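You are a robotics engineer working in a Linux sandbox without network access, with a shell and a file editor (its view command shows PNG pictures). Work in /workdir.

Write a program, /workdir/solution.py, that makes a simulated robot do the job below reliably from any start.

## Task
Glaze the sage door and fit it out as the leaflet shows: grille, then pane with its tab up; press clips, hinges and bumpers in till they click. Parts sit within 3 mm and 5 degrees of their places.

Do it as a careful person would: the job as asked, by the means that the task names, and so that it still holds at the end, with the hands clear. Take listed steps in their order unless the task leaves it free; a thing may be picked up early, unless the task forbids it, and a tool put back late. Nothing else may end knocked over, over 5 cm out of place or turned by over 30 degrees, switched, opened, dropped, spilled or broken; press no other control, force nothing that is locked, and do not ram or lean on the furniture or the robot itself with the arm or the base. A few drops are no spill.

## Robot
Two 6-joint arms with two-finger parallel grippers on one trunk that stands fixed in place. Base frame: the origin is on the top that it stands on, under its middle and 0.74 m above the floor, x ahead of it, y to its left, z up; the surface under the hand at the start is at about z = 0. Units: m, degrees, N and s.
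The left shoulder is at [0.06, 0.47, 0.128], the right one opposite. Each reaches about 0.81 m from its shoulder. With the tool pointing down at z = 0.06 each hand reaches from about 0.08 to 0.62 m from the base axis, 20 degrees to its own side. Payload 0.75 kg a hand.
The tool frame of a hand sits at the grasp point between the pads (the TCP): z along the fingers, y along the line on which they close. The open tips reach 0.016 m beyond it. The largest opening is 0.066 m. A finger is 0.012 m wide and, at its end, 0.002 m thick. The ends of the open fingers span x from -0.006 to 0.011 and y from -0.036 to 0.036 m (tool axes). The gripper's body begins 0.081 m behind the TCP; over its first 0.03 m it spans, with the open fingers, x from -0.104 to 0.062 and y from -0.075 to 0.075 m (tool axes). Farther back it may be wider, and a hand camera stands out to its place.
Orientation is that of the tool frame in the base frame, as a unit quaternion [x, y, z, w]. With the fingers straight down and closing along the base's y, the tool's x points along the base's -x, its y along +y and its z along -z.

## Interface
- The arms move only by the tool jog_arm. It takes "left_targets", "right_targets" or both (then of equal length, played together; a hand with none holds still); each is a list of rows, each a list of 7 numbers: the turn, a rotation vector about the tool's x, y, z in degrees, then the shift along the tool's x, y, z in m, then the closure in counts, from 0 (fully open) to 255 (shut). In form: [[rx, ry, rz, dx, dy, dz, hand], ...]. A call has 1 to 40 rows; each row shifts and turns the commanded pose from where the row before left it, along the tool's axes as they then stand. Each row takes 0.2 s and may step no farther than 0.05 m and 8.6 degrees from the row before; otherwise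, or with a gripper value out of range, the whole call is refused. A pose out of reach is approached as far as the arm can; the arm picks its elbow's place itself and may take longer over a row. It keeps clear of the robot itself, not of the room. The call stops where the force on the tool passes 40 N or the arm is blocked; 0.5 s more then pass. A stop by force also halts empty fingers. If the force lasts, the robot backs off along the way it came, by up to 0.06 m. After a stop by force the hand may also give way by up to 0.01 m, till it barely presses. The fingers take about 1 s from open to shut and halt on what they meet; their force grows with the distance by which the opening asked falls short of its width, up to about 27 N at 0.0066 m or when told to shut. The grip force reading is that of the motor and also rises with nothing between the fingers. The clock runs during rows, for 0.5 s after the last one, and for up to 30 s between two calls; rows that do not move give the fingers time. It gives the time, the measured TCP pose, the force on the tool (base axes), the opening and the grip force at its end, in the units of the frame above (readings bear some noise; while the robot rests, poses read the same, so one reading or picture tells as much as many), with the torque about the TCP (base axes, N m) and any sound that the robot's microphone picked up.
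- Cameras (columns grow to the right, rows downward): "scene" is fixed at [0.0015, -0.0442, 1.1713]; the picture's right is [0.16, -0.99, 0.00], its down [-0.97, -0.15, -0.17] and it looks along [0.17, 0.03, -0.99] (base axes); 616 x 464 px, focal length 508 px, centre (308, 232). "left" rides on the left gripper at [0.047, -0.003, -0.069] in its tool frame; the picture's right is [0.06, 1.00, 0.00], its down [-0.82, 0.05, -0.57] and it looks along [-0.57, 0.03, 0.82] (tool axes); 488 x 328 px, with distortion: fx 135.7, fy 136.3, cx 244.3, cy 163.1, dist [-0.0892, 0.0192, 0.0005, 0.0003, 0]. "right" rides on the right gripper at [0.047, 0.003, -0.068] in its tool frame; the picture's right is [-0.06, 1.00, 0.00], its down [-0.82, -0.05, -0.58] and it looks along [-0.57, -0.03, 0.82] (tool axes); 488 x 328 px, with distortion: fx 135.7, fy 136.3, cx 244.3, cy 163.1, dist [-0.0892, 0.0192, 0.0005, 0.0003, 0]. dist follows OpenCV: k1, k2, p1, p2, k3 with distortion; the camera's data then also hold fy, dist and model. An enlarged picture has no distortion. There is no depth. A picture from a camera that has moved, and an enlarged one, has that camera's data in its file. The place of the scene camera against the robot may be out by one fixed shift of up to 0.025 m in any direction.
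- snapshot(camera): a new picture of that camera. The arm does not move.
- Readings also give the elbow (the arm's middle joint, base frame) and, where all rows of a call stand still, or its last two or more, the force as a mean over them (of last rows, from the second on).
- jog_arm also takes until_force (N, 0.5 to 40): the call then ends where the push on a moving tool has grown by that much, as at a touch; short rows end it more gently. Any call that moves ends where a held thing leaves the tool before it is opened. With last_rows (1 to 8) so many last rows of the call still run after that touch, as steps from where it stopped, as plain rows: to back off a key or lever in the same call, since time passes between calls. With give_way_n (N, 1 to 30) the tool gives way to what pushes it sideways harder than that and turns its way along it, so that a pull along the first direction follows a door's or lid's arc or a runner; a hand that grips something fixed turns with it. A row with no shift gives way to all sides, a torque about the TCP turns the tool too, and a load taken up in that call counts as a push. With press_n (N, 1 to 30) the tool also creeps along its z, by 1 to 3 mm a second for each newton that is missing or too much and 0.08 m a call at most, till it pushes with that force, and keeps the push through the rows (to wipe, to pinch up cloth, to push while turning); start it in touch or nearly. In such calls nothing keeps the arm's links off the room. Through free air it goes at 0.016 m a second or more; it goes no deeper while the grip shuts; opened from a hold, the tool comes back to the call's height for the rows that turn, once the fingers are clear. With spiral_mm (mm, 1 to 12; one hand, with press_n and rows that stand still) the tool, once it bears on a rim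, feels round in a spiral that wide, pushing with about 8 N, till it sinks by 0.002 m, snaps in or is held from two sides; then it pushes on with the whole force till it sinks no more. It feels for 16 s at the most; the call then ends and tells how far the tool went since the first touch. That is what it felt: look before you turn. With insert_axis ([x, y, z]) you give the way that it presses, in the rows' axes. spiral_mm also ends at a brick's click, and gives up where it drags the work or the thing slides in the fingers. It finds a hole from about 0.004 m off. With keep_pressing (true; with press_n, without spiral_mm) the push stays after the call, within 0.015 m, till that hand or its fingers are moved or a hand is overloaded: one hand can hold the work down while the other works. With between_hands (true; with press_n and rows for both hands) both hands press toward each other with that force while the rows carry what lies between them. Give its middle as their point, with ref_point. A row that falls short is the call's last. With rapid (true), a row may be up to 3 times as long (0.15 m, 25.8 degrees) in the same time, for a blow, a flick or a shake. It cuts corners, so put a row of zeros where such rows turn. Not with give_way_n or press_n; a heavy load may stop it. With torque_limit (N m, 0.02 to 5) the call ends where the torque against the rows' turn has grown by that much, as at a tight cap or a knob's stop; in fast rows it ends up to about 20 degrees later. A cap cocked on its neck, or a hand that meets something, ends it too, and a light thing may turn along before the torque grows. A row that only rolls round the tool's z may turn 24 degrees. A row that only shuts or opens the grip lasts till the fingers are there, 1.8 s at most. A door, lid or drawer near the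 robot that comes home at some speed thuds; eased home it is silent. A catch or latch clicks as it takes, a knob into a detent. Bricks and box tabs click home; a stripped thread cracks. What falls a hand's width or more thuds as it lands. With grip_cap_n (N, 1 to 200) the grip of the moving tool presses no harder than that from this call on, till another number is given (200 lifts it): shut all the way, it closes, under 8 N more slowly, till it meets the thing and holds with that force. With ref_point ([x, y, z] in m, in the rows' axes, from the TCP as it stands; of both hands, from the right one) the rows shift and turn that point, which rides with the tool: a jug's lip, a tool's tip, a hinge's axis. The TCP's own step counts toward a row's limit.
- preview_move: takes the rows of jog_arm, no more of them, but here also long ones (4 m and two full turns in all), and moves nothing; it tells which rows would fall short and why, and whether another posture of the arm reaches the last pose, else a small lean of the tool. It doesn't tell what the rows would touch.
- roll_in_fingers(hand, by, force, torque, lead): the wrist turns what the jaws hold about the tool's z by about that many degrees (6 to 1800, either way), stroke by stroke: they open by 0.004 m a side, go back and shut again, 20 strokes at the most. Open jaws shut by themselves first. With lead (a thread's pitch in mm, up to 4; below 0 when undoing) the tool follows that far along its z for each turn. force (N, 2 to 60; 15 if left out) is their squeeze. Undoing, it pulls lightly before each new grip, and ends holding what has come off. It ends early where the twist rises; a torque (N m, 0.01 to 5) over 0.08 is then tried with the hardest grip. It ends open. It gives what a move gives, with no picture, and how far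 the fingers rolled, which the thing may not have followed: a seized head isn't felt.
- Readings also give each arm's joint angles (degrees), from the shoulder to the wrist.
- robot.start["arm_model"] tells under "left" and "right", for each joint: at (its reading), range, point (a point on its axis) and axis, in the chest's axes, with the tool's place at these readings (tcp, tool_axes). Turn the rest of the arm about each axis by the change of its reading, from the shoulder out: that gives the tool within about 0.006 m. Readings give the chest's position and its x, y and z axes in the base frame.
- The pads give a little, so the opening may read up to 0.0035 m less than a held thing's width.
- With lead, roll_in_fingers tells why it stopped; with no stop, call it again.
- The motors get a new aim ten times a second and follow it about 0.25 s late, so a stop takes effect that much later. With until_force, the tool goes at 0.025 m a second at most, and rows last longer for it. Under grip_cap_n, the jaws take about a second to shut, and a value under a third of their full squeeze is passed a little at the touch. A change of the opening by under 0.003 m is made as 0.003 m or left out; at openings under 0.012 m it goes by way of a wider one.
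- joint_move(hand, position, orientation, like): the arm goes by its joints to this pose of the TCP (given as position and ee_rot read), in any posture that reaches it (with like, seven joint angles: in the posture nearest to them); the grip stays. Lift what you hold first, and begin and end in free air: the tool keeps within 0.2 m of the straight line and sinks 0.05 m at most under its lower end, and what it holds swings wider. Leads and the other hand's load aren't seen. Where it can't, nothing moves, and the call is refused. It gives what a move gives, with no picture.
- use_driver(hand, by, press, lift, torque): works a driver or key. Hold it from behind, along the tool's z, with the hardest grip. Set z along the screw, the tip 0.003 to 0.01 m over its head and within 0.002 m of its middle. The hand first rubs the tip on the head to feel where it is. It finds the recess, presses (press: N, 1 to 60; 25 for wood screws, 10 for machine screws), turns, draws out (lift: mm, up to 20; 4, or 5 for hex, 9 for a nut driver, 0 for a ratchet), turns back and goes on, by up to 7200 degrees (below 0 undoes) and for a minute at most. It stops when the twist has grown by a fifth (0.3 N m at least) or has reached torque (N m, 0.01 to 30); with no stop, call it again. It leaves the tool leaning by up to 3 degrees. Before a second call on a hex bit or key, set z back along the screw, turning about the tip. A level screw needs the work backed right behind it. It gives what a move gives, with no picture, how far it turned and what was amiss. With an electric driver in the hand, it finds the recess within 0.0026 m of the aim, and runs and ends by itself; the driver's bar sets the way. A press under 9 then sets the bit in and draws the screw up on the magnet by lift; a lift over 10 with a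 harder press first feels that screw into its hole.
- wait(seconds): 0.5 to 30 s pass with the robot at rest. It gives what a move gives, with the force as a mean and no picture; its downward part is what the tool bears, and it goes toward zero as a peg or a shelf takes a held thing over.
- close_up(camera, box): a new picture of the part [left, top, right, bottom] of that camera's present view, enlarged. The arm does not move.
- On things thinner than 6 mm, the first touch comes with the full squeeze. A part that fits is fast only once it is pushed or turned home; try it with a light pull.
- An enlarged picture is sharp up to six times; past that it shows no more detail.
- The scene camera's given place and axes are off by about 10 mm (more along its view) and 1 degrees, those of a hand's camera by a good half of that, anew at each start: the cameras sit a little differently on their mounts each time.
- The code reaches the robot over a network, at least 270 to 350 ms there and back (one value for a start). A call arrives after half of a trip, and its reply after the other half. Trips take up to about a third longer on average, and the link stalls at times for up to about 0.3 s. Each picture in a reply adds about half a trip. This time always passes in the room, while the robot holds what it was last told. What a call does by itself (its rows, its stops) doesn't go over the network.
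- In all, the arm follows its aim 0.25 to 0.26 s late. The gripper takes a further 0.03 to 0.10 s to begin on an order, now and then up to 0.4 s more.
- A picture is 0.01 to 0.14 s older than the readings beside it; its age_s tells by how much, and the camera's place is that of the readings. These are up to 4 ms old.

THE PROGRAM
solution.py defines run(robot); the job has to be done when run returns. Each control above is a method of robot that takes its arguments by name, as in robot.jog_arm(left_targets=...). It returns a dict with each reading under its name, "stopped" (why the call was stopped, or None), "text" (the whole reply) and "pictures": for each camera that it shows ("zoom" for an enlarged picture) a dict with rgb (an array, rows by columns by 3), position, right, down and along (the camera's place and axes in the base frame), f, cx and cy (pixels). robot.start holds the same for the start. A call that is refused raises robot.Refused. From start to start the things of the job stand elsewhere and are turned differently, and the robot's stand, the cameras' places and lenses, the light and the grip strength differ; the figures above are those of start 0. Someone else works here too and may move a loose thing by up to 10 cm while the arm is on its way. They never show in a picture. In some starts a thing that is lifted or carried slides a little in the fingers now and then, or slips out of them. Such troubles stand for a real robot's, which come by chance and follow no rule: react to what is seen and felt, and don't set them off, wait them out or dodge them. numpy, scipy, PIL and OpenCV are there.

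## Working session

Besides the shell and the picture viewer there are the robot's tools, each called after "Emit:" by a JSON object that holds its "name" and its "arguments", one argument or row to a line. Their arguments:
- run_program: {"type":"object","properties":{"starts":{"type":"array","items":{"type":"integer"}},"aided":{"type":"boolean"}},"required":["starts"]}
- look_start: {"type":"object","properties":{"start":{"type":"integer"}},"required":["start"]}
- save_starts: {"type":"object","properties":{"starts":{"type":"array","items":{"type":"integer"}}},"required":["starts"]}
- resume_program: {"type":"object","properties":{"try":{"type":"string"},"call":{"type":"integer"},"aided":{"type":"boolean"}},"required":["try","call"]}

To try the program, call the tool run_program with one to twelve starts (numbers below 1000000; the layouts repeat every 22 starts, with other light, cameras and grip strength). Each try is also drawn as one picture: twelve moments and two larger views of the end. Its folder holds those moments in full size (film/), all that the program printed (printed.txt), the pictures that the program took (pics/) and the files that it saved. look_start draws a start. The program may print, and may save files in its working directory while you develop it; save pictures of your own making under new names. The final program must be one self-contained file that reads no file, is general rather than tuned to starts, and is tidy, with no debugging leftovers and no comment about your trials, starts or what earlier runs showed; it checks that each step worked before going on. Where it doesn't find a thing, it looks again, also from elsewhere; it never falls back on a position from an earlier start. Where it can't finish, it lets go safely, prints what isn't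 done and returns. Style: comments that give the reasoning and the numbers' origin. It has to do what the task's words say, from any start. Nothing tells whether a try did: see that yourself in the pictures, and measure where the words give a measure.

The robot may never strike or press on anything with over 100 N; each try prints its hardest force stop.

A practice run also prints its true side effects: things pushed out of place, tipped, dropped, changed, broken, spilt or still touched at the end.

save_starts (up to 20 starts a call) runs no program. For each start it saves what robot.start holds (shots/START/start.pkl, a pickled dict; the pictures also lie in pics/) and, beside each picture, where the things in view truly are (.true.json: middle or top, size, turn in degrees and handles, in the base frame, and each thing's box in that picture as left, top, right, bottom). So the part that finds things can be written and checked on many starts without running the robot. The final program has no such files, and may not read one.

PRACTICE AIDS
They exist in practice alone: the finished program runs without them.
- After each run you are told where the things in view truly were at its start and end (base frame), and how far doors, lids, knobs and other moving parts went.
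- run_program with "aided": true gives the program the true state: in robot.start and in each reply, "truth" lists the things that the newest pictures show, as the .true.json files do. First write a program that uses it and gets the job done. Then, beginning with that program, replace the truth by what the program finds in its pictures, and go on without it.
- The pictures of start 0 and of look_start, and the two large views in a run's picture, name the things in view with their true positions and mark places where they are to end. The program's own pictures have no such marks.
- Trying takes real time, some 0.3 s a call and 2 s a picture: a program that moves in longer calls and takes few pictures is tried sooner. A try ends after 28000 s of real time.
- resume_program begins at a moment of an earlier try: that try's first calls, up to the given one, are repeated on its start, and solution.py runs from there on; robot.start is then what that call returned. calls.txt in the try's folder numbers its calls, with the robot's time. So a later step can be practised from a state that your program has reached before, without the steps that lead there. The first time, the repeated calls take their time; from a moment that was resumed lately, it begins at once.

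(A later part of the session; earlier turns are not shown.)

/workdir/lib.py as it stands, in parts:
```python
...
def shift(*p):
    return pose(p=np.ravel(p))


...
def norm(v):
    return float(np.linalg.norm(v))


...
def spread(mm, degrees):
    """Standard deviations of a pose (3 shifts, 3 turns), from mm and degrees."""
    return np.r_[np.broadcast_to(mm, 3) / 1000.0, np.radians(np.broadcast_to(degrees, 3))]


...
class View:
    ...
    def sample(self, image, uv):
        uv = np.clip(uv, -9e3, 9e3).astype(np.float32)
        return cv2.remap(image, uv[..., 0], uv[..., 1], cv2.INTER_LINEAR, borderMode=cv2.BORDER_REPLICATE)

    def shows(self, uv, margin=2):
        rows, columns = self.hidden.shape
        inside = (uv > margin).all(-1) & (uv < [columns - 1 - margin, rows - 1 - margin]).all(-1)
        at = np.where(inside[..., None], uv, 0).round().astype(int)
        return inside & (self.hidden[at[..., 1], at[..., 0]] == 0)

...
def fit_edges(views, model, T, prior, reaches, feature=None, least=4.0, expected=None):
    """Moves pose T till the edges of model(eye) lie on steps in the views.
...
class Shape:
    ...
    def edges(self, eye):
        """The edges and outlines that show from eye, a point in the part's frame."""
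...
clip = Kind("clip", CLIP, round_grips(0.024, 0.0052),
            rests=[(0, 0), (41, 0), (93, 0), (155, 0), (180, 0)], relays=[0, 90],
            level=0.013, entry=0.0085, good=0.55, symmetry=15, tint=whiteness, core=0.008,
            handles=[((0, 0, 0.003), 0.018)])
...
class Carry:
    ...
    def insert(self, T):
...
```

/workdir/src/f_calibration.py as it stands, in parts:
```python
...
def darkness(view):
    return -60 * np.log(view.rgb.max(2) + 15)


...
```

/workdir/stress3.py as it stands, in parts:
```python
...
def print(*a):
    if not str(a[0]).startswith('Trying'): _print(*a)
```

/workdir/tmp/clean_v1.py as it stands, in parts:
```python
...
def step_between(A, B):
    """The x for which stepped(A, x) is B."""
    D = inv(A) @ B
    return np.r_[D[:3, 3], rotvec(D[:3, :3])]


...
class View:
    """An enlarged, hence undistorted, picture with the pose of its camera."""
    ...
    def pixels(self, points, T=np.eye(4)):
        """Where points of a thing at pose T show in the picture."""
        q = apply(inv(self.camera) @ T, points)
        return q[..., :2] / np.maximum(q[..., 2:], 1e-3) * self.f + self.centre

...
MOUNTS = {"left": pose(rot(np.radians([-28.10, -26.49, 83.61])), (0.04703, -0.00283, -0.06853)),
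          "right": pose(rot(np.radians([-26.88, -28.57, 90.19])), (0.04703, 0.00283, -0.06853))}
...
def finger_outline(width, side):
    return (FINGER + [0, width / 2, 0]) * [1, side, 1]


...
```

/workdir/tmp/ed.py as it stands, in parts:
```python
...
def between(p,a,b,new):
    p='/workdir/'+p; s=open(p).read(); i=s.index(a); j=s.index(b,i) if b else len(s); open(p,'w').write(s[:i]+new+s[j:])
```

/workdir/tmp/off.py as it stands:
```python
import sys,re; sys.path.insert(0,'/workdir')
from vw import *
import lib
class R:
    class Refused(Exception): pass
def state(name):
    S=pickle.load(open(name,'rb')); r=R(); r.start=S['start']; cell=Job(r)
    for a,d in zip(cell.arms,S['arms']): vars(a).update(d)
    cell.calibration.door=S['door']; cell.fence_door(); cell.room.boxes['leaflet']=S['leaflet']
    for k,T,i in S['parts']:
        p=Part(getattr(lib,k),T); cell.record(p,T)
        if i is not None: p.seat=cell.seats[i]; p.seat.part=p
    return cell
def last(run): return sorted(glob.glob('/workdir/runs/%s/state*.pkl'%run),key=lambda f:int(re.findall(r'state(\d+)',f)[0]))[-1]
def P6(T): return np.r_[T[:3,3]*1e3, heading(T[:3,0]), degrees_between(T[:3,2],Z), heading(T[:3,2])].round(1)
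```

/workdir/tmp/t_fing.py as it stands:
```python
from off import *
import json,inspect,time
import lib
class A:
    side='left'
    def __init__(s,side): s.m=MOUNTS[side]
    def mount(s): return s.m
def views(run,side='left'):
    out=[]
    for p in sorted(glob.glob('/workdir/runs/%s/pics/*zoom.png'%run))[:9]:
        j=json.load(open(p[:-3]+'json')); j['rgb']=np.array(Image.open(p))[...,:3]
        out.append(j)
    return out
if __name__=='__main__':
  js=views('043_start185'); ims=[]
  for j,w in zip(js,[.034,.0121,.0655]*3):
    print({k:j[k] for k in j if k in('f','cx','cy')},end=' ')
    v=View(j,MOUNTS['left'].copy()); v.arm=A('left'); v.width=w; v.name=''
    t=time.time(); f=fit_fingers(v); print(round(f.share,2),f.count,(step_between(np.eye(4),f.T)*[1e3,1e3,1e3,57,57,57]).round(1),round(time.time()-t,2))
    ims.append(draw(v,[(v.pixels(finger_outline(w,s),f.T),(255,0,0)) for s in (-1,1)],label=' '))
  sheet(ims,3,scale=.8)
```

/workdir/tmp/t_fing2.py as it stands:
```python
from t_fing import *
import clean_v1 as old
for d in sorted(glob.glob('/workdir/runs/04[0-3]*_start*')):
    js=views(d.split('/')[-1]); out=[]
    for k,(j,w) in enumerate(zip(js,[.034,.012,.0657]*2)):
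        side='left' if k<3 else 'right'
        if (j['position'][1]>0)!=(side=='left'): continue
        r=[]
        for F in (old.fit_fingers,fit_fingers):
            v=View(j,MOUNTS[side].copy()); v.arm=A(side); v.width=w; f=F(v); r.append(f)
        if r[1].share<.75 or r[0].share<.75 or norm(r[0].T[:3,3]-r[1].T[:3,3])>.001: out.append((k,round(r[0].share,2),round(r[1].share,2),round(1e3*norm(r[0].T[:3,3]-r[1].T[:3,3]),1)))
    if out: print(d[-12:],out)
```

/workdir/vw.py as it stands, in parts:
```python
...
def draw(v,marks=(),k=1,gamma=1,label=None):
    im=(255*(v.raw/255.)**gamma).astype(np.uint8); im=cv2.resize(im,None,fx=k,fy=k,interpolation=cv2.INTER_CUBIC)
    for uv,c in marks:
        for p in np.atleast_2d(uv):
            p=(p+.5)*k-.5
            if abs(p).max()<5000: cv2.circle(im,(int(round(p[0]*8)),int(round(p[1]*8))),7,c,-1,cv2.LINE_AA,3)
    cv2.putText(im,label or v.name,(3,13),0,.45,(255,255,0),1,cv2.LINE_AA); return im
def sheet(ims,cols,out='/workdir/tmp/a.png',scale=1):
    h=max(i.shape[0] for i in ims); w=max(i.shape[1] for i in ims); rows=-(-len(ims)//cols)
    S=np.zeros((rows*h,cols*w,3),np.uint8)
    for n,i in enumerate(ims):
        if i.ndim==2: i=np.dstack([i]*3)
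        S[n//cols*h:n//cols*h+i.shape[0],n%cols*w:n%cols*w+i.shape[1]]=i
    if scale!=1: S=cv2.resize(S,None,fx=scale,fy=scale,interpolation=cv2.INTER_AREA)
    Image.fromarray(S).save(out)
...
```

```bash
cd /workdir && cat src/g_cell.py src/h_parts.py src/i_stock.py
```

```text
# ---------------------------------------------------------------- setting up

# Openings of the fingers, each with the box of pixels that then holds both tips.
FINGER_LOOKS = [(0.034, (199, 110, 289, 170)), (0.012, (203, 112, 285, 167)), (OPEN, (174, 100, 314, 194))]
# Looks at the door that show up each joint's error: the spot looked at (x, and y toward the
# arm's own side), the fingertips' distance from it, yaw toward the other arm, and tilt.
DOOR_LOOKS = [(0.00, 0.06, 0.15, 20, 0), (-0.02, 0.08, 0.12, 50, 0), (0.02, 0.10, 0.10, 95, 0),
              (-0.06, 0.11, 0.09, -20, 0), (-0.04, 0.08, 0.09, -75, 0), (-0.03, 0.00, 0.09, 65, 30),
              (0.04, 0.11, 0.09, 40, -20), (-0.07, 0.12, 0.08, 5, 35), (0.06, 0.10, 0.08, 150, 0)]


def viewpoint(at, distance, yaw, tilt=0.0):
    """The tool pose that shows a spot just clear of the fingertips."""
    return hand_pose(at, yaw, tilt) @ shift(-0.02, 0, -distance)


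class Cell:
    """The two arms, calibrated against the door, and the room round them."""

    def __init__(self, robot):
        self.room = Room()
        self.arms = self.left, self.right = [Arm(robot, side, self.room) for side in ("left", "right")]
        self.calibration = Calibration(self.arms, np.eye(4))
        self.leaflet = None             # the middle of its foot, with x running up its face

    @property
    def door(self):
        return self.calibration.door

    def persist(self, what, step, *arguments, until=None):
        """Repeats a step till it runs without trouble, or till the given test says that it is done."""
        for _ in range(24):
            try:
                if not (until and until()):
                    step(*arguments)
                if not until or until():
                    return
            except Trouble as trouble:
                print(f"Trying again, as {trouble}.")
                say('TROUBLE', self.left.robot.n, trouble)   #dev
        raise DeadEnd(f"{what} fails again and again")

    def park(self, arm, ahead=0.34):
        arm.travel(hand_pose((ahead, arm.shoulder[1], 0.22), 0))

    def parked(self, arm):
        return abs(arm.pose[1, 3] - arm.shoulder[1]) < 0.04 and arm.pose[2, 3] > 0.2

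    def use(self, arm):
        """Clears the other arm out of this one's way."""
        for other in self.arms:
            if other is not arm and not self.parked(other):
                self.park(other)
        return arm

    def look_from(self, arm, at, distance, yaw, tilt=0.0):
        """Goes where the camera sees this spot, as near to this yaw and tilt as the arm safely can.
        A look from afar is meant for the spot's surroundings, so the spot itself may be covered.
        Returns whether there is such a place."""
        changes = [(a, b) for a in range(-180, 180, 20) for b in range(-40, 41, 10)]
        for a, b in sorted(changes, key=lambda change: abs(change[0]) / 5 + abs(change[1])):
            T = viewpoint(at, distance, yaw + a, tilt + b)
            q = arm.aim(T)
            sight = at + np.outer(np.arange(0.014, 0.07, 0.004), unit((T @ arm.mount())[:3, 3] - at))
            in_sight = distance > 0.2 or self.room.gap(sight, only=["door", "jig"]) > 0.003
            if arm.margin(q) > 3 and arm.clear_at(q) and in_sight:
                with contextlib.suppress(OutOfReach):
                    self.use(arm).travel(T)
                    return True
        return False

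    def measure_fingers(self, arm):
        """Finds how the camera sits to the fingers, from pictures of them at three openings."""
        seen = 0
        for ahead in (0.34, 0.27, 0.41):
            self.park(arm, ahead)
            for width, pixels in FINGER_LOOKS:
                arm.grip(width)
                view = arm.look(box=pixels)
                fit = fit_fingers(view)
                if fit.share > 0.6:
                    self.calibration.add(view, fit, fingers=True)
                    seen += 1
            if seen > 1:
                return
        raise DeadEnd(f"the {arm.side} camera doesn't show its fingers")

    def find_door(self):
        """Searches the table between the arms for the green frame, from up to four sides."""
        for arm, (y, yaw) in zip(self.arms * 2, ((0.08, -30), (-0.08, 30), (0.2, -70), (-0.2, 70))):
            if self.look_from(arm, np.array([0.3, y, DOOR_TOP]), 0.2, yaw):
                view, middle = arm.look(box=(64, 0, 424, 242)), shift(0.32, 0, DOOR_TOP)
                T, score = search_frame(view, sage(view), door_pattern, middle, (0.12, 0.25), range(-24, 25, 4))
                if score > 0.35:
                    self.calibration.door = T
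                    self.fence_door()
                    # The leaflet stands at least 16 mm behind the jig, somewhere along it.
                    return self.fence_leaflet(T @ shift(JIG_HALF[0] + 0.016, -0.04, -DOOR_TOP), 0.31)
        raise DeadEnd("the door is not to be seen")

    def fence_door(self):
        a, b = JIG_HALF
        self.room.put("jig", self.door, STOPS + [((-a, a), (-b, b), (-DOOR_TOP, JIG_TOP - DOOR_TOP))])
        self.room.put("door", self.door, FRAME)

    def fence_leaflet(self, foot, half):
        """Its face is 0.32 m high and leans back by 33 degrees."""
        self.room.put("leaflet", foot @ turn(Y, 33), [((0, 0.1), (-half, half), (0, 0.32))])

    def find_leaflet(self):
        """Frees the room on either side of the leaflet, where parts may lie."""
        guess = self.door @ shift(JIG_HALF[0] + 0.055, -0.035, -DOOR_TOP)
        if not self.look_from(self.right, guess[:3, 3] + 0.03 * X, 0.3, 0, 25):
            return
        view = self.right.look(box=(54, 0, 434, 255))
        grey = 100 * greyness(view)
        foot, score = search_frame(view, grey, leaflet_pattern, guess, (0.048, 0.128), range(-10, 11, 2))
        say('leaflet', score, (foot[:3, 3] + 0.096 * foot[:3, 0]) * 1e3, heading(foot[:3, 0]) - 90); keep(view, 'leaflet', T=foot)   #dev
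        if score > 0.5:
            self.leaflet = foot @ turn(Y, 33 - 90)
            self.fence_leaflet(foot @ shift(-0.008, 0, 0), 0.225)

    def sight_door(self, view, rough=False):
        """Improves the calibration by this view, if it shows the door well."""
        fit = fit_door(view, self.door, rough)
        good = fit.share > (0.8 if rough else 0.6) and fit.count > 60
        if good:
            view.arm.balances.append(white_balance(view, fit.T))
            self.calibration.add(view, fit)
            self.fence_door()
        return good

    def calibrate(self, arm):
        own = np.sign(arm.shoulder[1])
        seen = 0
        for x, y, distance, yaw, tilt in DOOR_LOOKS * 2:
            spot = apply(self.door, (x, y * own, 0))
            if seen < len(DOOR_LOOKS) and self.look_from(arm, spot, distance, -yaw * own, tilt):
                seen += self.sight_door(arm.look(), rough=True)
        if seen < 6:
            raise DeadEnd(f"the {arm.side} camera doesn't make out the door")

    def set_up(self):
        for arm in self.arms:
            if np.degrees(arm.q[2]) < 20:
                arm.unbend((0.34, float(arm.shoulder[1]), 0.23))
            self.persist("measuring the fingers", self.measure_fingers, arm)
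        self.persist("finding the door", self.find_door)
        for arm in self.arms:
            self.persist("calibrating", self.calibrate, arm)
        self.persist("finding the leaflet", self.find_leaflet)


# ---------------------------------------------------------------- the parts and how to hold them

HEAD = np.array([0, 0, 0.0045])         # the middle of a clip's or a bumper's head


class Grip:
    """A way to hold a part: the tool's pose in the part's frame, the width that the fingers close
    on, and the play that they leave on either side when open. A makeshift grip has no set width."""

    def __init__(self, T, width, play, cost=0.0):
        self.pose, self.width, self.opening, self.cost = T, width, width + 2 * play, cost
        self.makeshift = width == 0


def reaching(point, lean, past, yaw=0):
    """Fingers that close along y and lean about it, with their tips this far past a point."""
    return hand_pose(point, yaw, lean) @ shift(0, 0, past)


def round_grips(head, stem):
    """Grips on a head 9 mm high, in every lean, with the fingertips (10 mm wide) kept off
    its far face; and, for a head that is hemmed in, on the stem."""
    grips = []
    for lean in range(-175, 181, 5):
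        along, across = np.cos(np.radians(lean)), abs(np.sin(np.radians(lean)))
        back = max(0, 0.0025 * abs(along) + 0.005 * across - 0.0037)
        grips.append(Grip(reaching(HEAD + np.sign(along) * back * Z, lean, 0.0025), head, 0.006))
        if abs(lean) >= 90 and lean % 15 == 0:
            fingers = apply(reaching((0, 0, 0), lean, 0.002), finger_shape(0))
            back = fingers[abs(fingers[:, 0]) < head / 2 + 0.001, 2].max() + 0.001
            grips.append(Grip(reaching((0, 0, -back), lean, 0.002), stem, 0.005, cost=4))
    return grips


class Kind:
    """A kind of part.

    shape: what is fitted in pictures; body: what takes up room. rests: the pitch and roll at
    which it is laid out; tumbles: those at which it may also lie after a fall. relays: the
    pitches at which it may be put down on its way. symmetry: the turn about z after which it
    looks the same. tint: its colour test, and core the radius of a disc that this fills however
    it lies. level: the usual height of its middle. entry: how far it goes into its seat. good:
    the merit of a fit that proves it is there. lean: the degrees by which a search may miss its
    attitude. handles: points for makeshift grips, each with the play round it."""

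    def __init__(self, name, shape, grips, rests, relays, level, entry, good,
                 tumbles=(), symmetry=360, tint=None, core=0.0, lean=7, body=None, handles=()):
        self.name, self.shape, self.body, self.grips = name, shape, body or shape, grips
        self.rests, self.tumbles, self.relays = rests, list(tumbles), relays
        self.level, self.entry, self.good, self.symmetry = level, entry, good, symmetry
        self.tint, self.core, self.lean, self.handles = tint, core, lean, handles
        self.round = all(solid[2] for solid in shape.solids)
        self.middle = (shape.points.min(0) + shape.points.max(0)) / 2
        self.radius = float(np.linalg.norm(shape.points - self.middle, axis=1).max())
        self.boxes = [np.c_[centre - half, centre + half] for centre, half, *_ in self.body.solids]

    def attitudes(self, pitch, roll=0):
        yaws = range(0, self.symmetry, 10) if not self.round else range(0, 360, 20) if pitch % 180 else [0]
        return [turn(Z, yaw) @ turn(Y, pitch) @ turn(X, roll) for yaw in yaws]

    def at_rest(self, T, like=None):
        """A round part's pitch shows poorly in pictures, so one near a rest is taken to be in it.
        Its spin is free: its y is made level, or near that of another pose."""
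        if not self.round:
            return T
        pitch = degrees_between(T[:3, 2], Z)
        rest = min((rest[0] for rest in self.rests), key=lambda rest: abs(rest - pitch))
        pitch = rest if abs(rest - pitch) < 5.5 else pitch
        R = turn(Z, heading(T[:3, 2]) if pitch % 180 else 0) @ turn(Y, pitch)
        if like is not None:
            R = R @ pose(rot(Z * angle_about(R[:3, 2], R[:3, 1], like[:3, 1])))
        return shift(apply(T, HEAD)) @ R @ shift(-HEAD)

    def lowest(self, T):
        return float(apply(T, self.body.points)[:, 2].min())


# After a slip, grille and pane may lie with one edge propped on the door. A hinge may lean on
# something at any angle, or lie on one wing and its arm, or on its back.
TUMBLED = [(-20, 0), (-42, 0), (38, 0), (55, 0), (0, 180),
           *[(pitch, side * roll) for pitch, roll in ((20, 40), (15, 62), (20, 85), (0, 139)) for side in (-1, 1)]]
PROPPED = [(10, 0), (-10, 0), (0, 12), (0, -12), (20, 0), (-20, 0), (0, 24), (0, -24)]
# The grille is held by its middle bar, the pane by its tab, a hinge by its arm right over the cup.
grille = Kind("grille", GRILLE,
              [Grip(reaching((0, 0, -0.004), lean, 0.004), 0.014, 0.010) for lean in range(-35, 36, 5)],
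              rests=[(0, 0)], tumbles=PROPPED, relays=[],
              level=0.025, entry=0.013, good=0.6, symmetry=180, lean=(4, 4, 5))
pane = Kind("pane", TAB,
            [Grip(reaching((0, 0, 0.013), lean, 0.005), 0.0016, 0.010) for lean in range(-35, 36, 5)],
            rests=[(0, 0)], tumbles=PROPPED, relays=[],
            level=0.038, entry=0.005, good=0.6, symmetry=180, lean=(4, 4, 7), tint=blueness, core=0.017, body=PANE)
clip = Kind("clip", CLIP, round_grips(0.024, 0.0052),
            rests=[(0, 0), (41, 0), (93, 0), (155, 0), (180, 0)], relays=[0, 90],
            level=0.013, entry=0.0085, good=0.55, symmetry=15, tint=whiteness, core=0.008,
            handles=[((0, 0, 0.003), 0.018)])
bumper = Kind("bumper", BUMPER, round_grips(0.013, 0.0044),
              rests=[(92, 0), (57, 0), (180, 0), (0, 0)], relays=[90],
              level=0.013, entry=0.007, good=0.45, symmetry=15, tint=blackness, core=0.005,
              handles=[((0, 0, 0.002), 0.013)])
hinge = Kind("hinge", HINGE,
             [Grip(reaching((0.003, 0, 0.014), lean, 0.004, yaw), 0.0162, 0.008, yaw / 180)
              for lean in range(-50, 51, 5) for yaw in (0, 180)],
             rests=[(18, 0), (4, 0), (18, 18), (18, -18)], tumbles=TUMBLED, relays=[21],
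             level=0.018, entry=0.0107, good=0.5, tint=steeliness,
             handles=[((x, 0, 0.014), 0.017) for x in (0.015, 0.033, 0.05)])
# A hinge that has tumbled is taken by the edges of its upper wing, so that the hand can roll it back.
WING_GRIPS = [Grip(reaching((-0.0095, side * 0.027, 0.0006), -side * lean, 0.004, 90) @ turn(Z, spin), 0, 0.016)
              for side in (-1, 1) for lean in range(30, 191, 10) for spin in (0, 180)]
GLAZING, FITTINGS = [grille, pane], [clip, hinge, bumper]


class Part:
    """A part, where it was last seen."""

    def __init__(self, kind, T):
        self.kind, self.T = kind, T
        self.seat, self.clicked = None, False

    @property
    def middle(self):
        return apply(self.T, self.kind.middle)


class Seat:
    """A part's place in the door's frame."""

    def __init__(self, kind, x=0.0, y=0.0, z=0.0, yaw=0):
        self.kind, self.T = kind, shift(x, y, z) @ turn(Z, yaw)
        self.part = None


def seats():
    """In the leaflet's order. The hinges' arms point away from the window."""
    holes = {clip: CLIP_HOLES, hinge: CUP_HOLES, bumper: BUMPER_HOLES}
    return ([Seat(grille, z=-0.005, yaw=90), Seat(pane, z=-0.001, yaw=90)]
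            + [Seat(kind, *hole) for kind in FITTINGS for hole in holes[kind]])


# ---------------------------------------------------------------- taking stock

# Spots to look at from high up. Each look takes in a square of 0.25 m; together, all the arms reach.
STATIONS = [np.array([x, y, 0.01]) for x in (0.10, 0.28, 0.46) for y in np.arange(-0.6, 0.7, 0.18)]


def fused(a, b):
    """The pose that best suits two fits from different postures, which agree to about 1 mm."""
    weights = [np.linalg.inv(4 * np.linalg.inv(fit.information + np.diag(1 / spread(20, 30) ** 2))
                             + np.diag(spread(0.7, 1) ** 2)) for fit in (a, b)]
    return stepped(a.T, np.linalg.solve(sum(weights), weights[1] @ step_between(a.T, b.T)))


class Stock(Cell):
    """The cell with what is known of the parts in it."""

    def __init__(self, robot):
        super().__init__(robot)
        self.seats, self.parts = seats(), []
        self.lost = np.zeros(3)         # where a search is to begin: mostly where a part last went missing
        self.strayed = set()            # the kinds of which a part has gone missing, so that it may have fallen
        self.failures = []              # tool poses in which the fingers did not get a part, or not get it home

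    def record(self, part, T):
        part.T = T
        if part not in self.parts:
            self.parts.append(part)
        self.room.put(part, T, part.kind.boxes)

    def forget(self, part):
        if part in self.parts:
            self.lost = np.r_[part.middle[:2], 0.02]
            self.strayed.add(part.kind)
            self.parts.remove(part)
            del self.room.boxes[part]

    def missing(self, kind):
        return sum(seat.kind is kind for seat in self.seats) - sum(part.kind is kind for part in self.parts)

    def failure_cost(self, hand):
        """High for a tool pose whose fingers come down as they did in a failure."""
        return sum(12 * np.exp(-(degrees_between(hand[:3, 1] * np.sign(hand[:3, 1] @ T[:3, 1]), T[:3, 1]) / 35) ** 2
                               - (degrees_between(hand[:3, 2], T[:3, 2]) / 50) ** 2
                               - (norm(apply(hand, TIP) - apply(T, TIP)) / 0.015) ** 2)
                   for T in self.failures if norm(T[:3, 3] - hand[:3, 3]) < 0.05)

    def over_door(self, spot, half=DOOR_HALF):
        return bool((abs(apply(inv(self.door), spot)[:2]) < half).all())

    def arm_for(self, spot):
        """The nearer arm, with some preference for one that is out already."""
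        return min(self.arms, key=lambda arm: norm(spot - arm.shoulder) - 0.06 * (not self.parked(arm)))

    def view_of(self, arm, kind, T, half=None):
        """A close picture of a part at about pose T."""
        middle = apply(T, kind.middle)
        view = arm.look(middle, half or max(0.025, 1.1 * kind.radius))
        if kind in FITTINGS:
            self.mask_door(view, middle[2] > DOOR_TOP - DOOR_THICK)
        return view

    def mask_door(self, view, raised):
        """For what lies on the door, marks the grille behind it. For what lies lower, masks the door
        and the jig's blocks, which may cover it, and the leaflet, which is as white as a clip."""
        glazed = self.seats[0].part
        if not raised:
            hide(view, self.door, STOPS + ([SLAB] if glazed else FRAME))
            if self.leaflet is not None:
                hide(view, self.leaflet, [((0, 0.32), (-0.21, 0.21), (0, 0))])
            view.glass = view.glass & False
        elif glazed:
            view.bars = GRILLE.mask(view, glazed.T, 2) > 0
            view.glass = (view.outline(GRILLE.points, glazed.T) > view.hidden) & ~view.bars

    def hide_parts(self, view, but=None):
        for part in self.parts:
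            if part is not but and part.kind is not grille:
                view.hidden |= part.kind.shape.mask(view, part.T, 2)

    def look_closely(self, kind, T, distance, swing, tilt):
        """A close picture of a part at about pose T by the nearer arm, or else by the other."""
        at = apply(T, kind.middle)
        for arm in sorted(self.arms, key=lambda arm: arm is not self.arm_for(at)):
            if self.look_from(arm, at, distance + 0.4 * kind.radius, heading(at - arm.shoulder) + swing, tilt):
                return self.view_of(arm, kind, T, max(0.035, 1.2 * kind.radius))
        return None

    def examine(self, part):
        """Looks closely from two sides, and records the part if it is there, or else forgets it.
        One that is expected at the spot needs less proof than a new one."""
        kind, T = part.kind, part.T
        good = kind.good * (0.7 if part in self.parts else 1)
        if kind in GLAZING:             # the table reaches 0.2 m beyond the glazing, and the wall is beyond that
            self.room.fence_walls(T[1, 3] + 0.17)
        views, fits = [], []
        for how, reach in (((0.09, 0, 0), 0.015), ((0.06, 80, 15), 0.008)):
            view = self.look_closely(kind, T, *how)
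            if view is None:
                return self.forget(part)
            fit = identify(view, kind, kind in self.strayed, apply(T, kind.middle), reach)
            say('  examine', kind.name, view.arm.robot.n, fit.merit, fit.share, P6(fit.T)); keep(view, kind.name + '_ex', T=fit.T)   #dev
            if not views and fit.merit < 0.55 * kind.good:
                return self.forget(part)
            views, fits, T = views + [view], fits + [fit], fit.T
        # Each look's answer is put to the other look.
        pairs = [(fit, improve([view], kind, fit.T, 3, 5, 2)) for fit, view in zip(fits, views[::-1])]
        a, b = max(pairs, key=lambda pair: pair[0].merit + pair[1].merit)
        T = fused(a, b)
        say('  examined', kind.name, [(round(p.merit, 2), round(q.merit, 2)) for p, q in pairs], P6(T))   #dev
        if (a.merit + b.merit) / 2 < good or not self.plausible(kind, apply(T, kind.middle), part):
            return self.forget(part)
        self.record(part, T)
        return True

    def plausible(self, kind, spot, but=None):
        """Whether a part that isn't yet known could be at this spot. Larger parts have bits and
        shadows that look like smaller ones."""
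        rivals = [part for part in self.parts if part is not but and part.kind.radius >= kind.radius
                  and (part.kind in FITTINGS) == (kind in FITTINGS)]
        return (self.room.gap(spot, only=["pole", "arms' feet", "leaflet"]) > 0.002
                and self.room.gap(spot, only=rivals) > 0.003)

    def scan(self, at, kinds, swing=0, tilt=-5, distance=0.27):
        """Fits to all that looks like these kinds round a spot, on the table or on the door."""
        arm = self.arm_for(at)
        if not self.look_from(arm, at, distance, heading(at - arm.shoulder) + swing, tilt):
            return []
        view, found = arm.look(at, 0.125 + 0.03 * (kinds[0] in GLAZING)), []
        self.hide_parts(view)
        for raised in (True, False) if self.over_door(at, np.add(DOOR_HALF, 0.12)) else (False,):
            self.mask_door(view, raised)
            keep(view, 'scan', at=at) if raised or not self.over_door(at, np.add(DOOR_HALF, 0.12)) else 0   #dev
            for kind in kinds:
                def wanted(spot):
                    on_this_level = self.over_door(spot) if raised else self.room.gap(spot, only=["door"]) > 0.002
                    return on_this_level and self.plausible(kind, spot)
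                centre = np.r_[at[:2], kind.level + raised * (0.03 if kind in GLAZING else 0.044)]
                fallen = kind in self.strayed and norm(at - self.lost) < 0.2
                found += [(kind, fit) for fit in sightings(view, kind, fallen, centre, 0.14, wanted)]
        say('scan', arm.robot.n, at, [(k.name, round(f.merit, 2), *(f.T[:3, 3] * 1e3).round().astype(int).tolist()) for k, f in found if f.merit > .3])   #dev
        return found

    def follow_up(self, leads, least):
        """Examines the leads that have this share of a good merit, hinges first as they have
        bits that look like the smaller parts. Returns the others."""
        for kind, fit in sorted(leads, key=lambda lead: -lead[1].merit - 0.2 * (lead[0] is hinge)):
            spot = apply(fit.T, kind.middle)
            if fit.merit >= least * kind.good and self.missing(kind) and self.plausible(kind, spot):
                self.examine(Part(kind, fit.T))
        return [(kind, fit) for kind, fit in leads if fit.merit < least * kind.good]

    def find(self, kinds, near):
        """Searches outward from a spot till all parts of these kinds are known."""
        if not any(map(self.missing, kinds)):
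            return
        stations = sorted([near] + [at for at in STATIONS if self.room.gap(at, only=["arms' feet"]) > -0.03],
                          key=lambda at: norm(at - near))
        walls = [(apply(self.door, (x, y, -0.03)), heading((x, y, 0))) for x in (-0.05, 0.05) for y in (-0.08, 0.08)]
        for reach, swing in ((0.48, 0), (0.48, 110), (2, -70), (2, 180)):
            leads = []
            looks = [(at, swing) for at in stations if norm(at - near) < reach]
            if not self.seats[0].part:  # the open frame hides what lies along its inner walls
                looks += [(at, yaw - heading(at - self.arm_for(at).shoulder), 15, 0.12) for at, yaw in walls]
            for at, *how in looks:
                wanted = [kind for kind in kinds if self.missing(kind)]
                if not wanted:
                    return
                leads += self.follow_up(self.scan(at, wanted, *how), 1.0)
            self.follow_up(leads, 0.65)
        for kind in kinds:
            if self.missing(kind):
                raise DeadEnd(f"a {kind.name} is nowhere to be seen")
```

```bash
cd /workdir && python3 - <<'E'
import sys; sys.path.insert(0,'tmp')
from ed import *
between('src/f_calibration.py','    start = tool @ shift(shifts[contrast','\n\nclass Calibration','''    scores, fits = contrast.sum(1), []
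    for _ in range(6):                  # the best few, each at least 5 mm from the ones before
        best = shifts[scores.argmax()]
        scores[np.linalg.norm(shifts - best, axis=1) < 0.005] = -np.inf
        fits.append(fit_edges([view], lambda eye: edges, tool @ shift(best), spread(15, 1), (10, 6, 4, 2, 1.5),
                              darkness, 3, tool))
    return max(fits, key=lambda fit: fit.count)
''')
E
sed -n 1,40p src/f_calibration.py; cat tmp/ed.py
```

```text
# ---------------------------------------------------------------- calibration

def darkness(view):
    return -60 * np.log(view.rgb.max(2) + 15)


def fit_fingers(view):
    """The tool's pose in a view, from the outline of the two black fingertips."""
    edges = []
    for side in (-1, 1):
        corners = finger_outline(view.width, side)[::side]
        edges += [line(a, b, 0.0008 if norm(a - b) < 0.02 else 0.002) for a, b in zip(corners, corners[1:])]
    edges = np.vstack(edges)
    edges = edges[edges[:, 2] > -0.004]
    tool = view.camera @ inv(view.arm.mount())
    view.hidden[:] = 0
    # The camera may sit 16 mm off across its view and twice that along it, five times the usual.
    # So first try a grid of shifts for the best contrast across the outline.
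    along = view.pixels(edges[:, :3] + 1e-4 * edges[:, 3:], tool) - view.pixels(edges[:, :3], tool)
    inward = 7 * along[:, ::-1] * [1, -1] / np.linalg.norm(along, axis=1, keepdims=True)
    shifts = np.mgrid[-8:9, -8:9, -16:17].reshape(3, -1).T * 0.002 @ view.arm.mount()[:3, :3].T
    uv = view.pixels(edges[:, :3] + shifts[:, None], tool)
    dark = darkness(view)
    contrast = np.clip(view.sample(dark, uv + inward) - view.sample(dark, uv - inward), -40, 40) * view.shows(uv)
    scores, fits = contrast.sum(1), []
    for _ in range(6):                  # the best few, each at least 5 mm from the ones before
        best = shifts[scores.argmax()]
        scores[np.linalg.norm(shifts - best, axis=1) < 0.005] = -np.inf
        fits.append(fit_edges([view], lambda eye: edges, tool @ shift(best), spread(15, 1), (10, 6, 4, 2, 1.5),
                              darkness, 3, tool))
    return max(fits, key=lambda fit: fit.count)


class Calibration:
    """Finds both arms' errors and the door's place by least squares over all sightings of the
    door and of the fingers. Near the door that leaves about 0.3 mm and 0.1 degrees."""

    def __init__(self, arms, door):
def sub(p,a,b,cnt=1):
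    p='/workdir/'+p; s=open(p).read(); assert a in s,(p,a); open(p,'w').write(s.replace(a,b) if cnt==0 else s.replace(a,b,cnt))
def between(p,a,b,new):
    p='/workdir/'+p; s=open(p).read(); i=s.index(a); j=s.index(b,i) if b else len(s); open(p,'w').write(s[:i]+new+s[j:])
```

```bash
cd /workdir && python3 build.py dev.py >/dev/null; cat mk.sh; cat build.py; cd tmp && python3 t_fing.py; nproc; time python3 t_fing2.py
```

```text
#!/bin/sh
# mk.sh [state.pkl]: development build, optionally resuming from a saved state
cd /workdir
if [ -n "$1" ]; then sed "s#^RESUME = None#RESUME = '/workdir/$1'#" expr.py > tmp/expr_.py; else cp expr.py tmp/expr_.py; fi
python3 build.py dev.py tmp/expr_.py
import sys,glob
parts=sorted(glob.glob('src/*.py'))
s=''.join(open(p).read() for p in parts)
clean=''.join(l for l in s.splitlines(True) if not l.rstrip().endswith('#dev'))
open('lib.py','w').write(clean)
if len(sys.argv)>1:
    for extra in sys.argv[1:]: s+='\n\n'+open(extra).read()
else: s=clean
open('solution.py','w').write(s)
compile(s,'solution.py','exec')
{'f': 718.0, 'cx': 245.8, 'cy': 288.8} 0.36 21 [-11.9  12.3  15.6   0.3   0.1  -0.6] 0.17
{'f': 790.6, 'cx': 245.7, 'cy': 303.8} 0.81 46 [  9.9   0.5 -19.6  -0.3  -0.3  -0.3] 0.14
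{'f': 453.1, 'cx': 245.1, 'cy': 220.4} 0.93 42 [ 10.5   0.5 -21.4   0.2   0.2  -0.3] 0.14
{'f': 718.0, 'cx': 245.8, 'cy': 288.8} 0.37 23 [-16.4  14.5  23.4   0.2  -0.   -0.3] 0.14
{'f': 790.6, 'cx': 245.7, 'cy': 303.8} 0.81 46 [  9.2   0.5 -18.1  -0.   -0.1  -0.2] 0.14
{'f': 453.1, 'cx': 245.1, 'cy': 220.4} 1.0 45 [ 10.7   0.4 -21.8   0.    0.1  -0.4] 0.14
{'f': 718.0, 'cx': 245.8, 'cy': 288.8} 0.93 42 [ 10.5   0.4 -21.1  -0.   -0.   -0.3] 0.13
{'f': 790.6, 'cx': 245.7, 'cy': 303.8} 0.89 51 [ 10.    0.5 -19.9  -0.1  -0.1  -0.3] 0.14
{'f': 453.1, 'cx': 245.1, 'cy': 220.4} 0.98 44 [ 10.7   0.5 -21.8   0.2   0.3  -0.3] 0.14
2
040_start145 [(3, 0.41, 0.97, 14.8)]
040_start148 [(4, 0.69, 0.98, 4.4)]
041_start155 [(0, 0.61, 0.86, 6.0), (5, 1.0, 0.79, 2.9)]
041_start165 [(0, 0.53, 0.91, 3.6), (3, 0.46, 0.92, 4.9), (5, 0.53, 0.84, 5.7)]
042_start167 [(2, 0.75, 0.97, 2.1)]
042_start168 [(3, 0.42, 0.94, 3.3), (5, 0.4, 0.96, 23.9)]
042_start170 [(1, 0.73, 0.75, 0.4)]
042_start175 [(0, 0.65, 0.8, 6.3)]
043_start181 [(0, 0.82, 0.52, 4.3)]
043_start185 [(0, 0.28, 0.36, 9.1), (1, 0.65, 0.81, 0.8), (2, 0.44, 0.93, 19.7)]
real	0m58.578s
user	0m56.795s
sys	0m3.346s
```

```bash
cd /workdir/tmp && cat > t_fing3.py <<'E'
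from t_fing import *
import clean_v1 as old
ims=[]
for run,k in (('041_start155',5),('043_start181',0),('043_start185',0)):
    j=views(run)[k]; w=([.034,.012,.0657]*2)[k]; side='left' if k<3 else 'right'
    for F in (old.fit_fingers,fit_fingers):
        v=View(j,MOUNTS[side].copy()); v.arm=A(side); v.width=w; v.name=''; f=F(v)
        print(run,round(f.share,2),f.count,(step_between(np.eye(4),f.T)*[1e3,1e3,1e3,57,57,57]).round(1))
        ims.append(draw(v,[(v.pixels(finger_outline(w,s),f.T),(255,0,0)) for s in (-1,1)],label=' '))
sheet(ims,2,scale=1)
E
python3 t_fing3.py; ls -la a.png
```

```text
041_start155 1.0 61 [ 0.2 -1.1 -7.6 -0.1  0.1  0. ]
041_start155 0.79 49 [-0.7 -0.3 -5.  -0.4  0.2  0.4]
043_start181 0.82 51 [ 3.8 -1.3 -2.2 -0.6 -0.1  0.5]
043_start181 0.52 34 [ 2.3 -1.9  1.8 -0.2  0.1 -0.1]
043_start185 0.28 17 [-5.3 10.3  9.6  0.  -0.  -0.3]
043_start185 0.36 21 [-11.9  12.3  15.6   0.3   0.1  -0.6]
-rw-r--r-- 1 agent agent 552839 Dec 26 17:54 a.png
```

View /workdir/tmp/a.png

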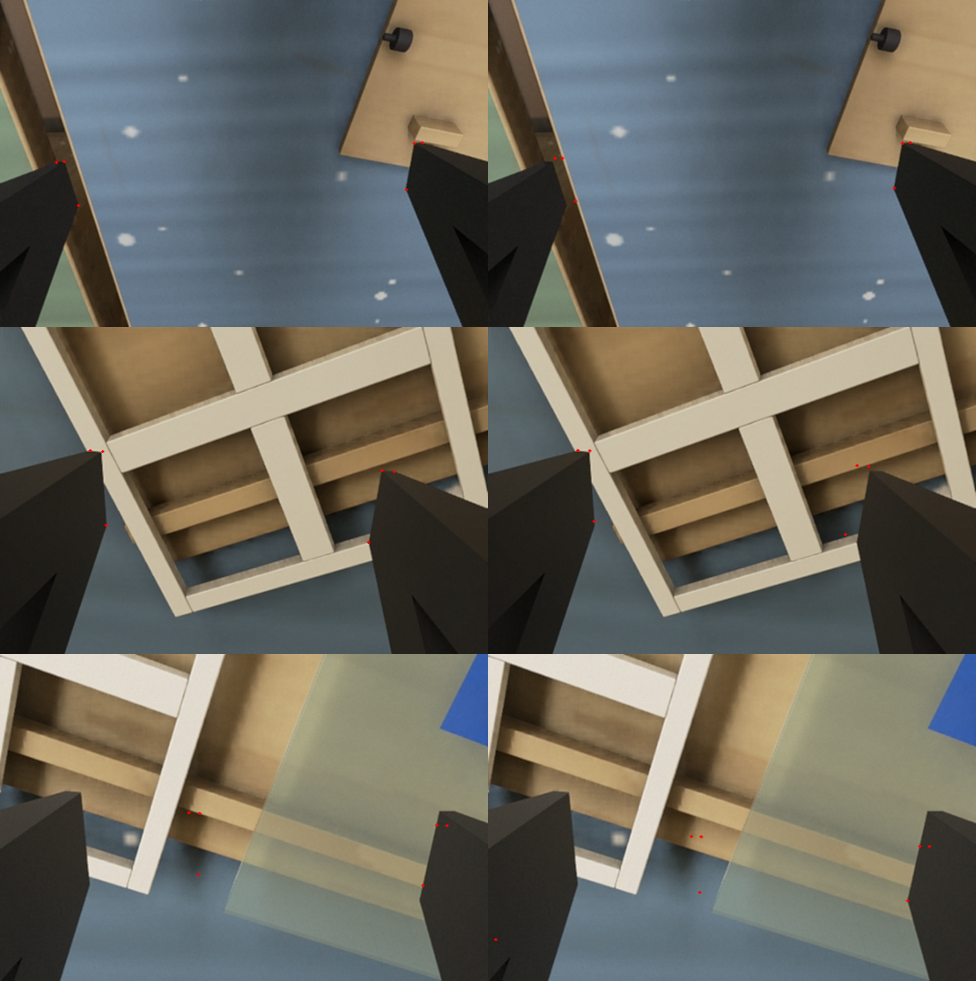

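```bash
cd /workdir && python3 - <<'E'
import sys; sys.path.insert(0,'tmp')
from ed import *
between('src/f_calibration.py','    dark = darkness(view)','\n\nclass Calibration','''    dark, shown = darkness(view), view.shows(uv)
    contrast = np.clip(view.sample(dark, uv + inward) - view.sample(dark, uv - inward), -40, 40) * shown
    fingers = edges[:, 1] < 0, edges[:, 1] > 0
    scores, fits = np.minimum(*(contrast[:, its].sum(1) / (shown[:, its].sum(1) + 5) for its in fingers)), []
    for _ in range(8):                  # the best few, each at least 4 mm from the ones before
        best = shifts[scores.argmax()]
        scores[np.linalg.norm(shifts - best, axis=1) < 0.0039] = -np.inf
        fits.append(fit_edges([view], lambda eye: edges, tool @ shift(best), spread(15, 1), (10, 6, 4, 2, 1.5),
                              darkness, 3, tool))
    return max(fits, key=lambda fit: fit.count)
''')
E
python3 build.py dev.py; cd tmp;  python3 t_fing.py; time python3 t_fing2.py
```

```text
{'f': 718.0, 'cx': 245.8, 'cy': 288.8} 0.37 20 [ 3.4  4.2 -9.6  0.1 -0.1 -0.5] 0.16
{'f': 790.6, 'cx': 245.7, 'cy': 303.8} 0.81 46 [  9.9   0.5 -19.6  -0.3  -0.3  -0.3] 0.14
{'f': 453.1, 'cx': 245.1, 'cy': 220.4} 0.93 42 [ 10.5   0.5 -21.4   0.2   0.2  -0.3] 0.13
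{'f': 718.0, 'cx': 245.8, 'cy': 288.8} 0.37 23 [-16.4  14.5  23.4   0.2  -0.   -0.3] 0.14
{'f': 790.6, 'cx': 245.7, 'cy': 303.8} 0.81 46 [  9.2   0.5 -18.1  -0.   -0.   -0.2] 0.14
{'f': 453.1, 'cx': 245.1, 'cy': 220.4} 1.0 45 [ 10.7   0.4 -21.8   0.    0.1  -0.4] 0.16
{'f': 718.0, 'cx': 245.8, 'cy': 288.8} 0.32 16 [ 12.9   1.3 -18.5   0.2   0.1  -0.2] 0.13
{'f': 790.6, 'cx': 245.7, 'cy': 303.8} 0.89 51 [ 10.    0.5 -19.9  -0.1  -0.1  -0.3] 0.13
{'f': 453.1, 'cx': 245.1, 'cy': 220.4} 0.98 44 [ 10.7   0.5 -21.8   0.2   0.3  -0.3] 0.13
040_start145 [(3, 0.41, 0.97, 14.8)]
040_start148 [(4, 0.69, 0.98, 4.4)]
041_start155 [(0, 0.61, 0.86, 6.0), (5, 1.0, 0.79, 2.9)]
041_start165 [(0, 0.53, 0.91, 3.6), (3, 0.46, 0.94, 4.9), (5, 0.53, 0.84, 5.7)]
042_start167 [(2, 0.75, 0.97, 2.1)]
042_start168 [(3, 0.42, 0.96, 3.3), (5, 0.4, 0.96, 23.9)]
042_start170 [(1, 0.73, 0.77, 0.4)]
042_start175 [(0, 0.65, 0.8, 6.3)]
043_start185 [(0, 0.28, 0.37, 22.0), (1, 0.65, 0.81, 0.9), (2, 0.44, 0.93, 19.7)]
real	0m56.169s
user	0m54.636s
sys	0m2.963s
```

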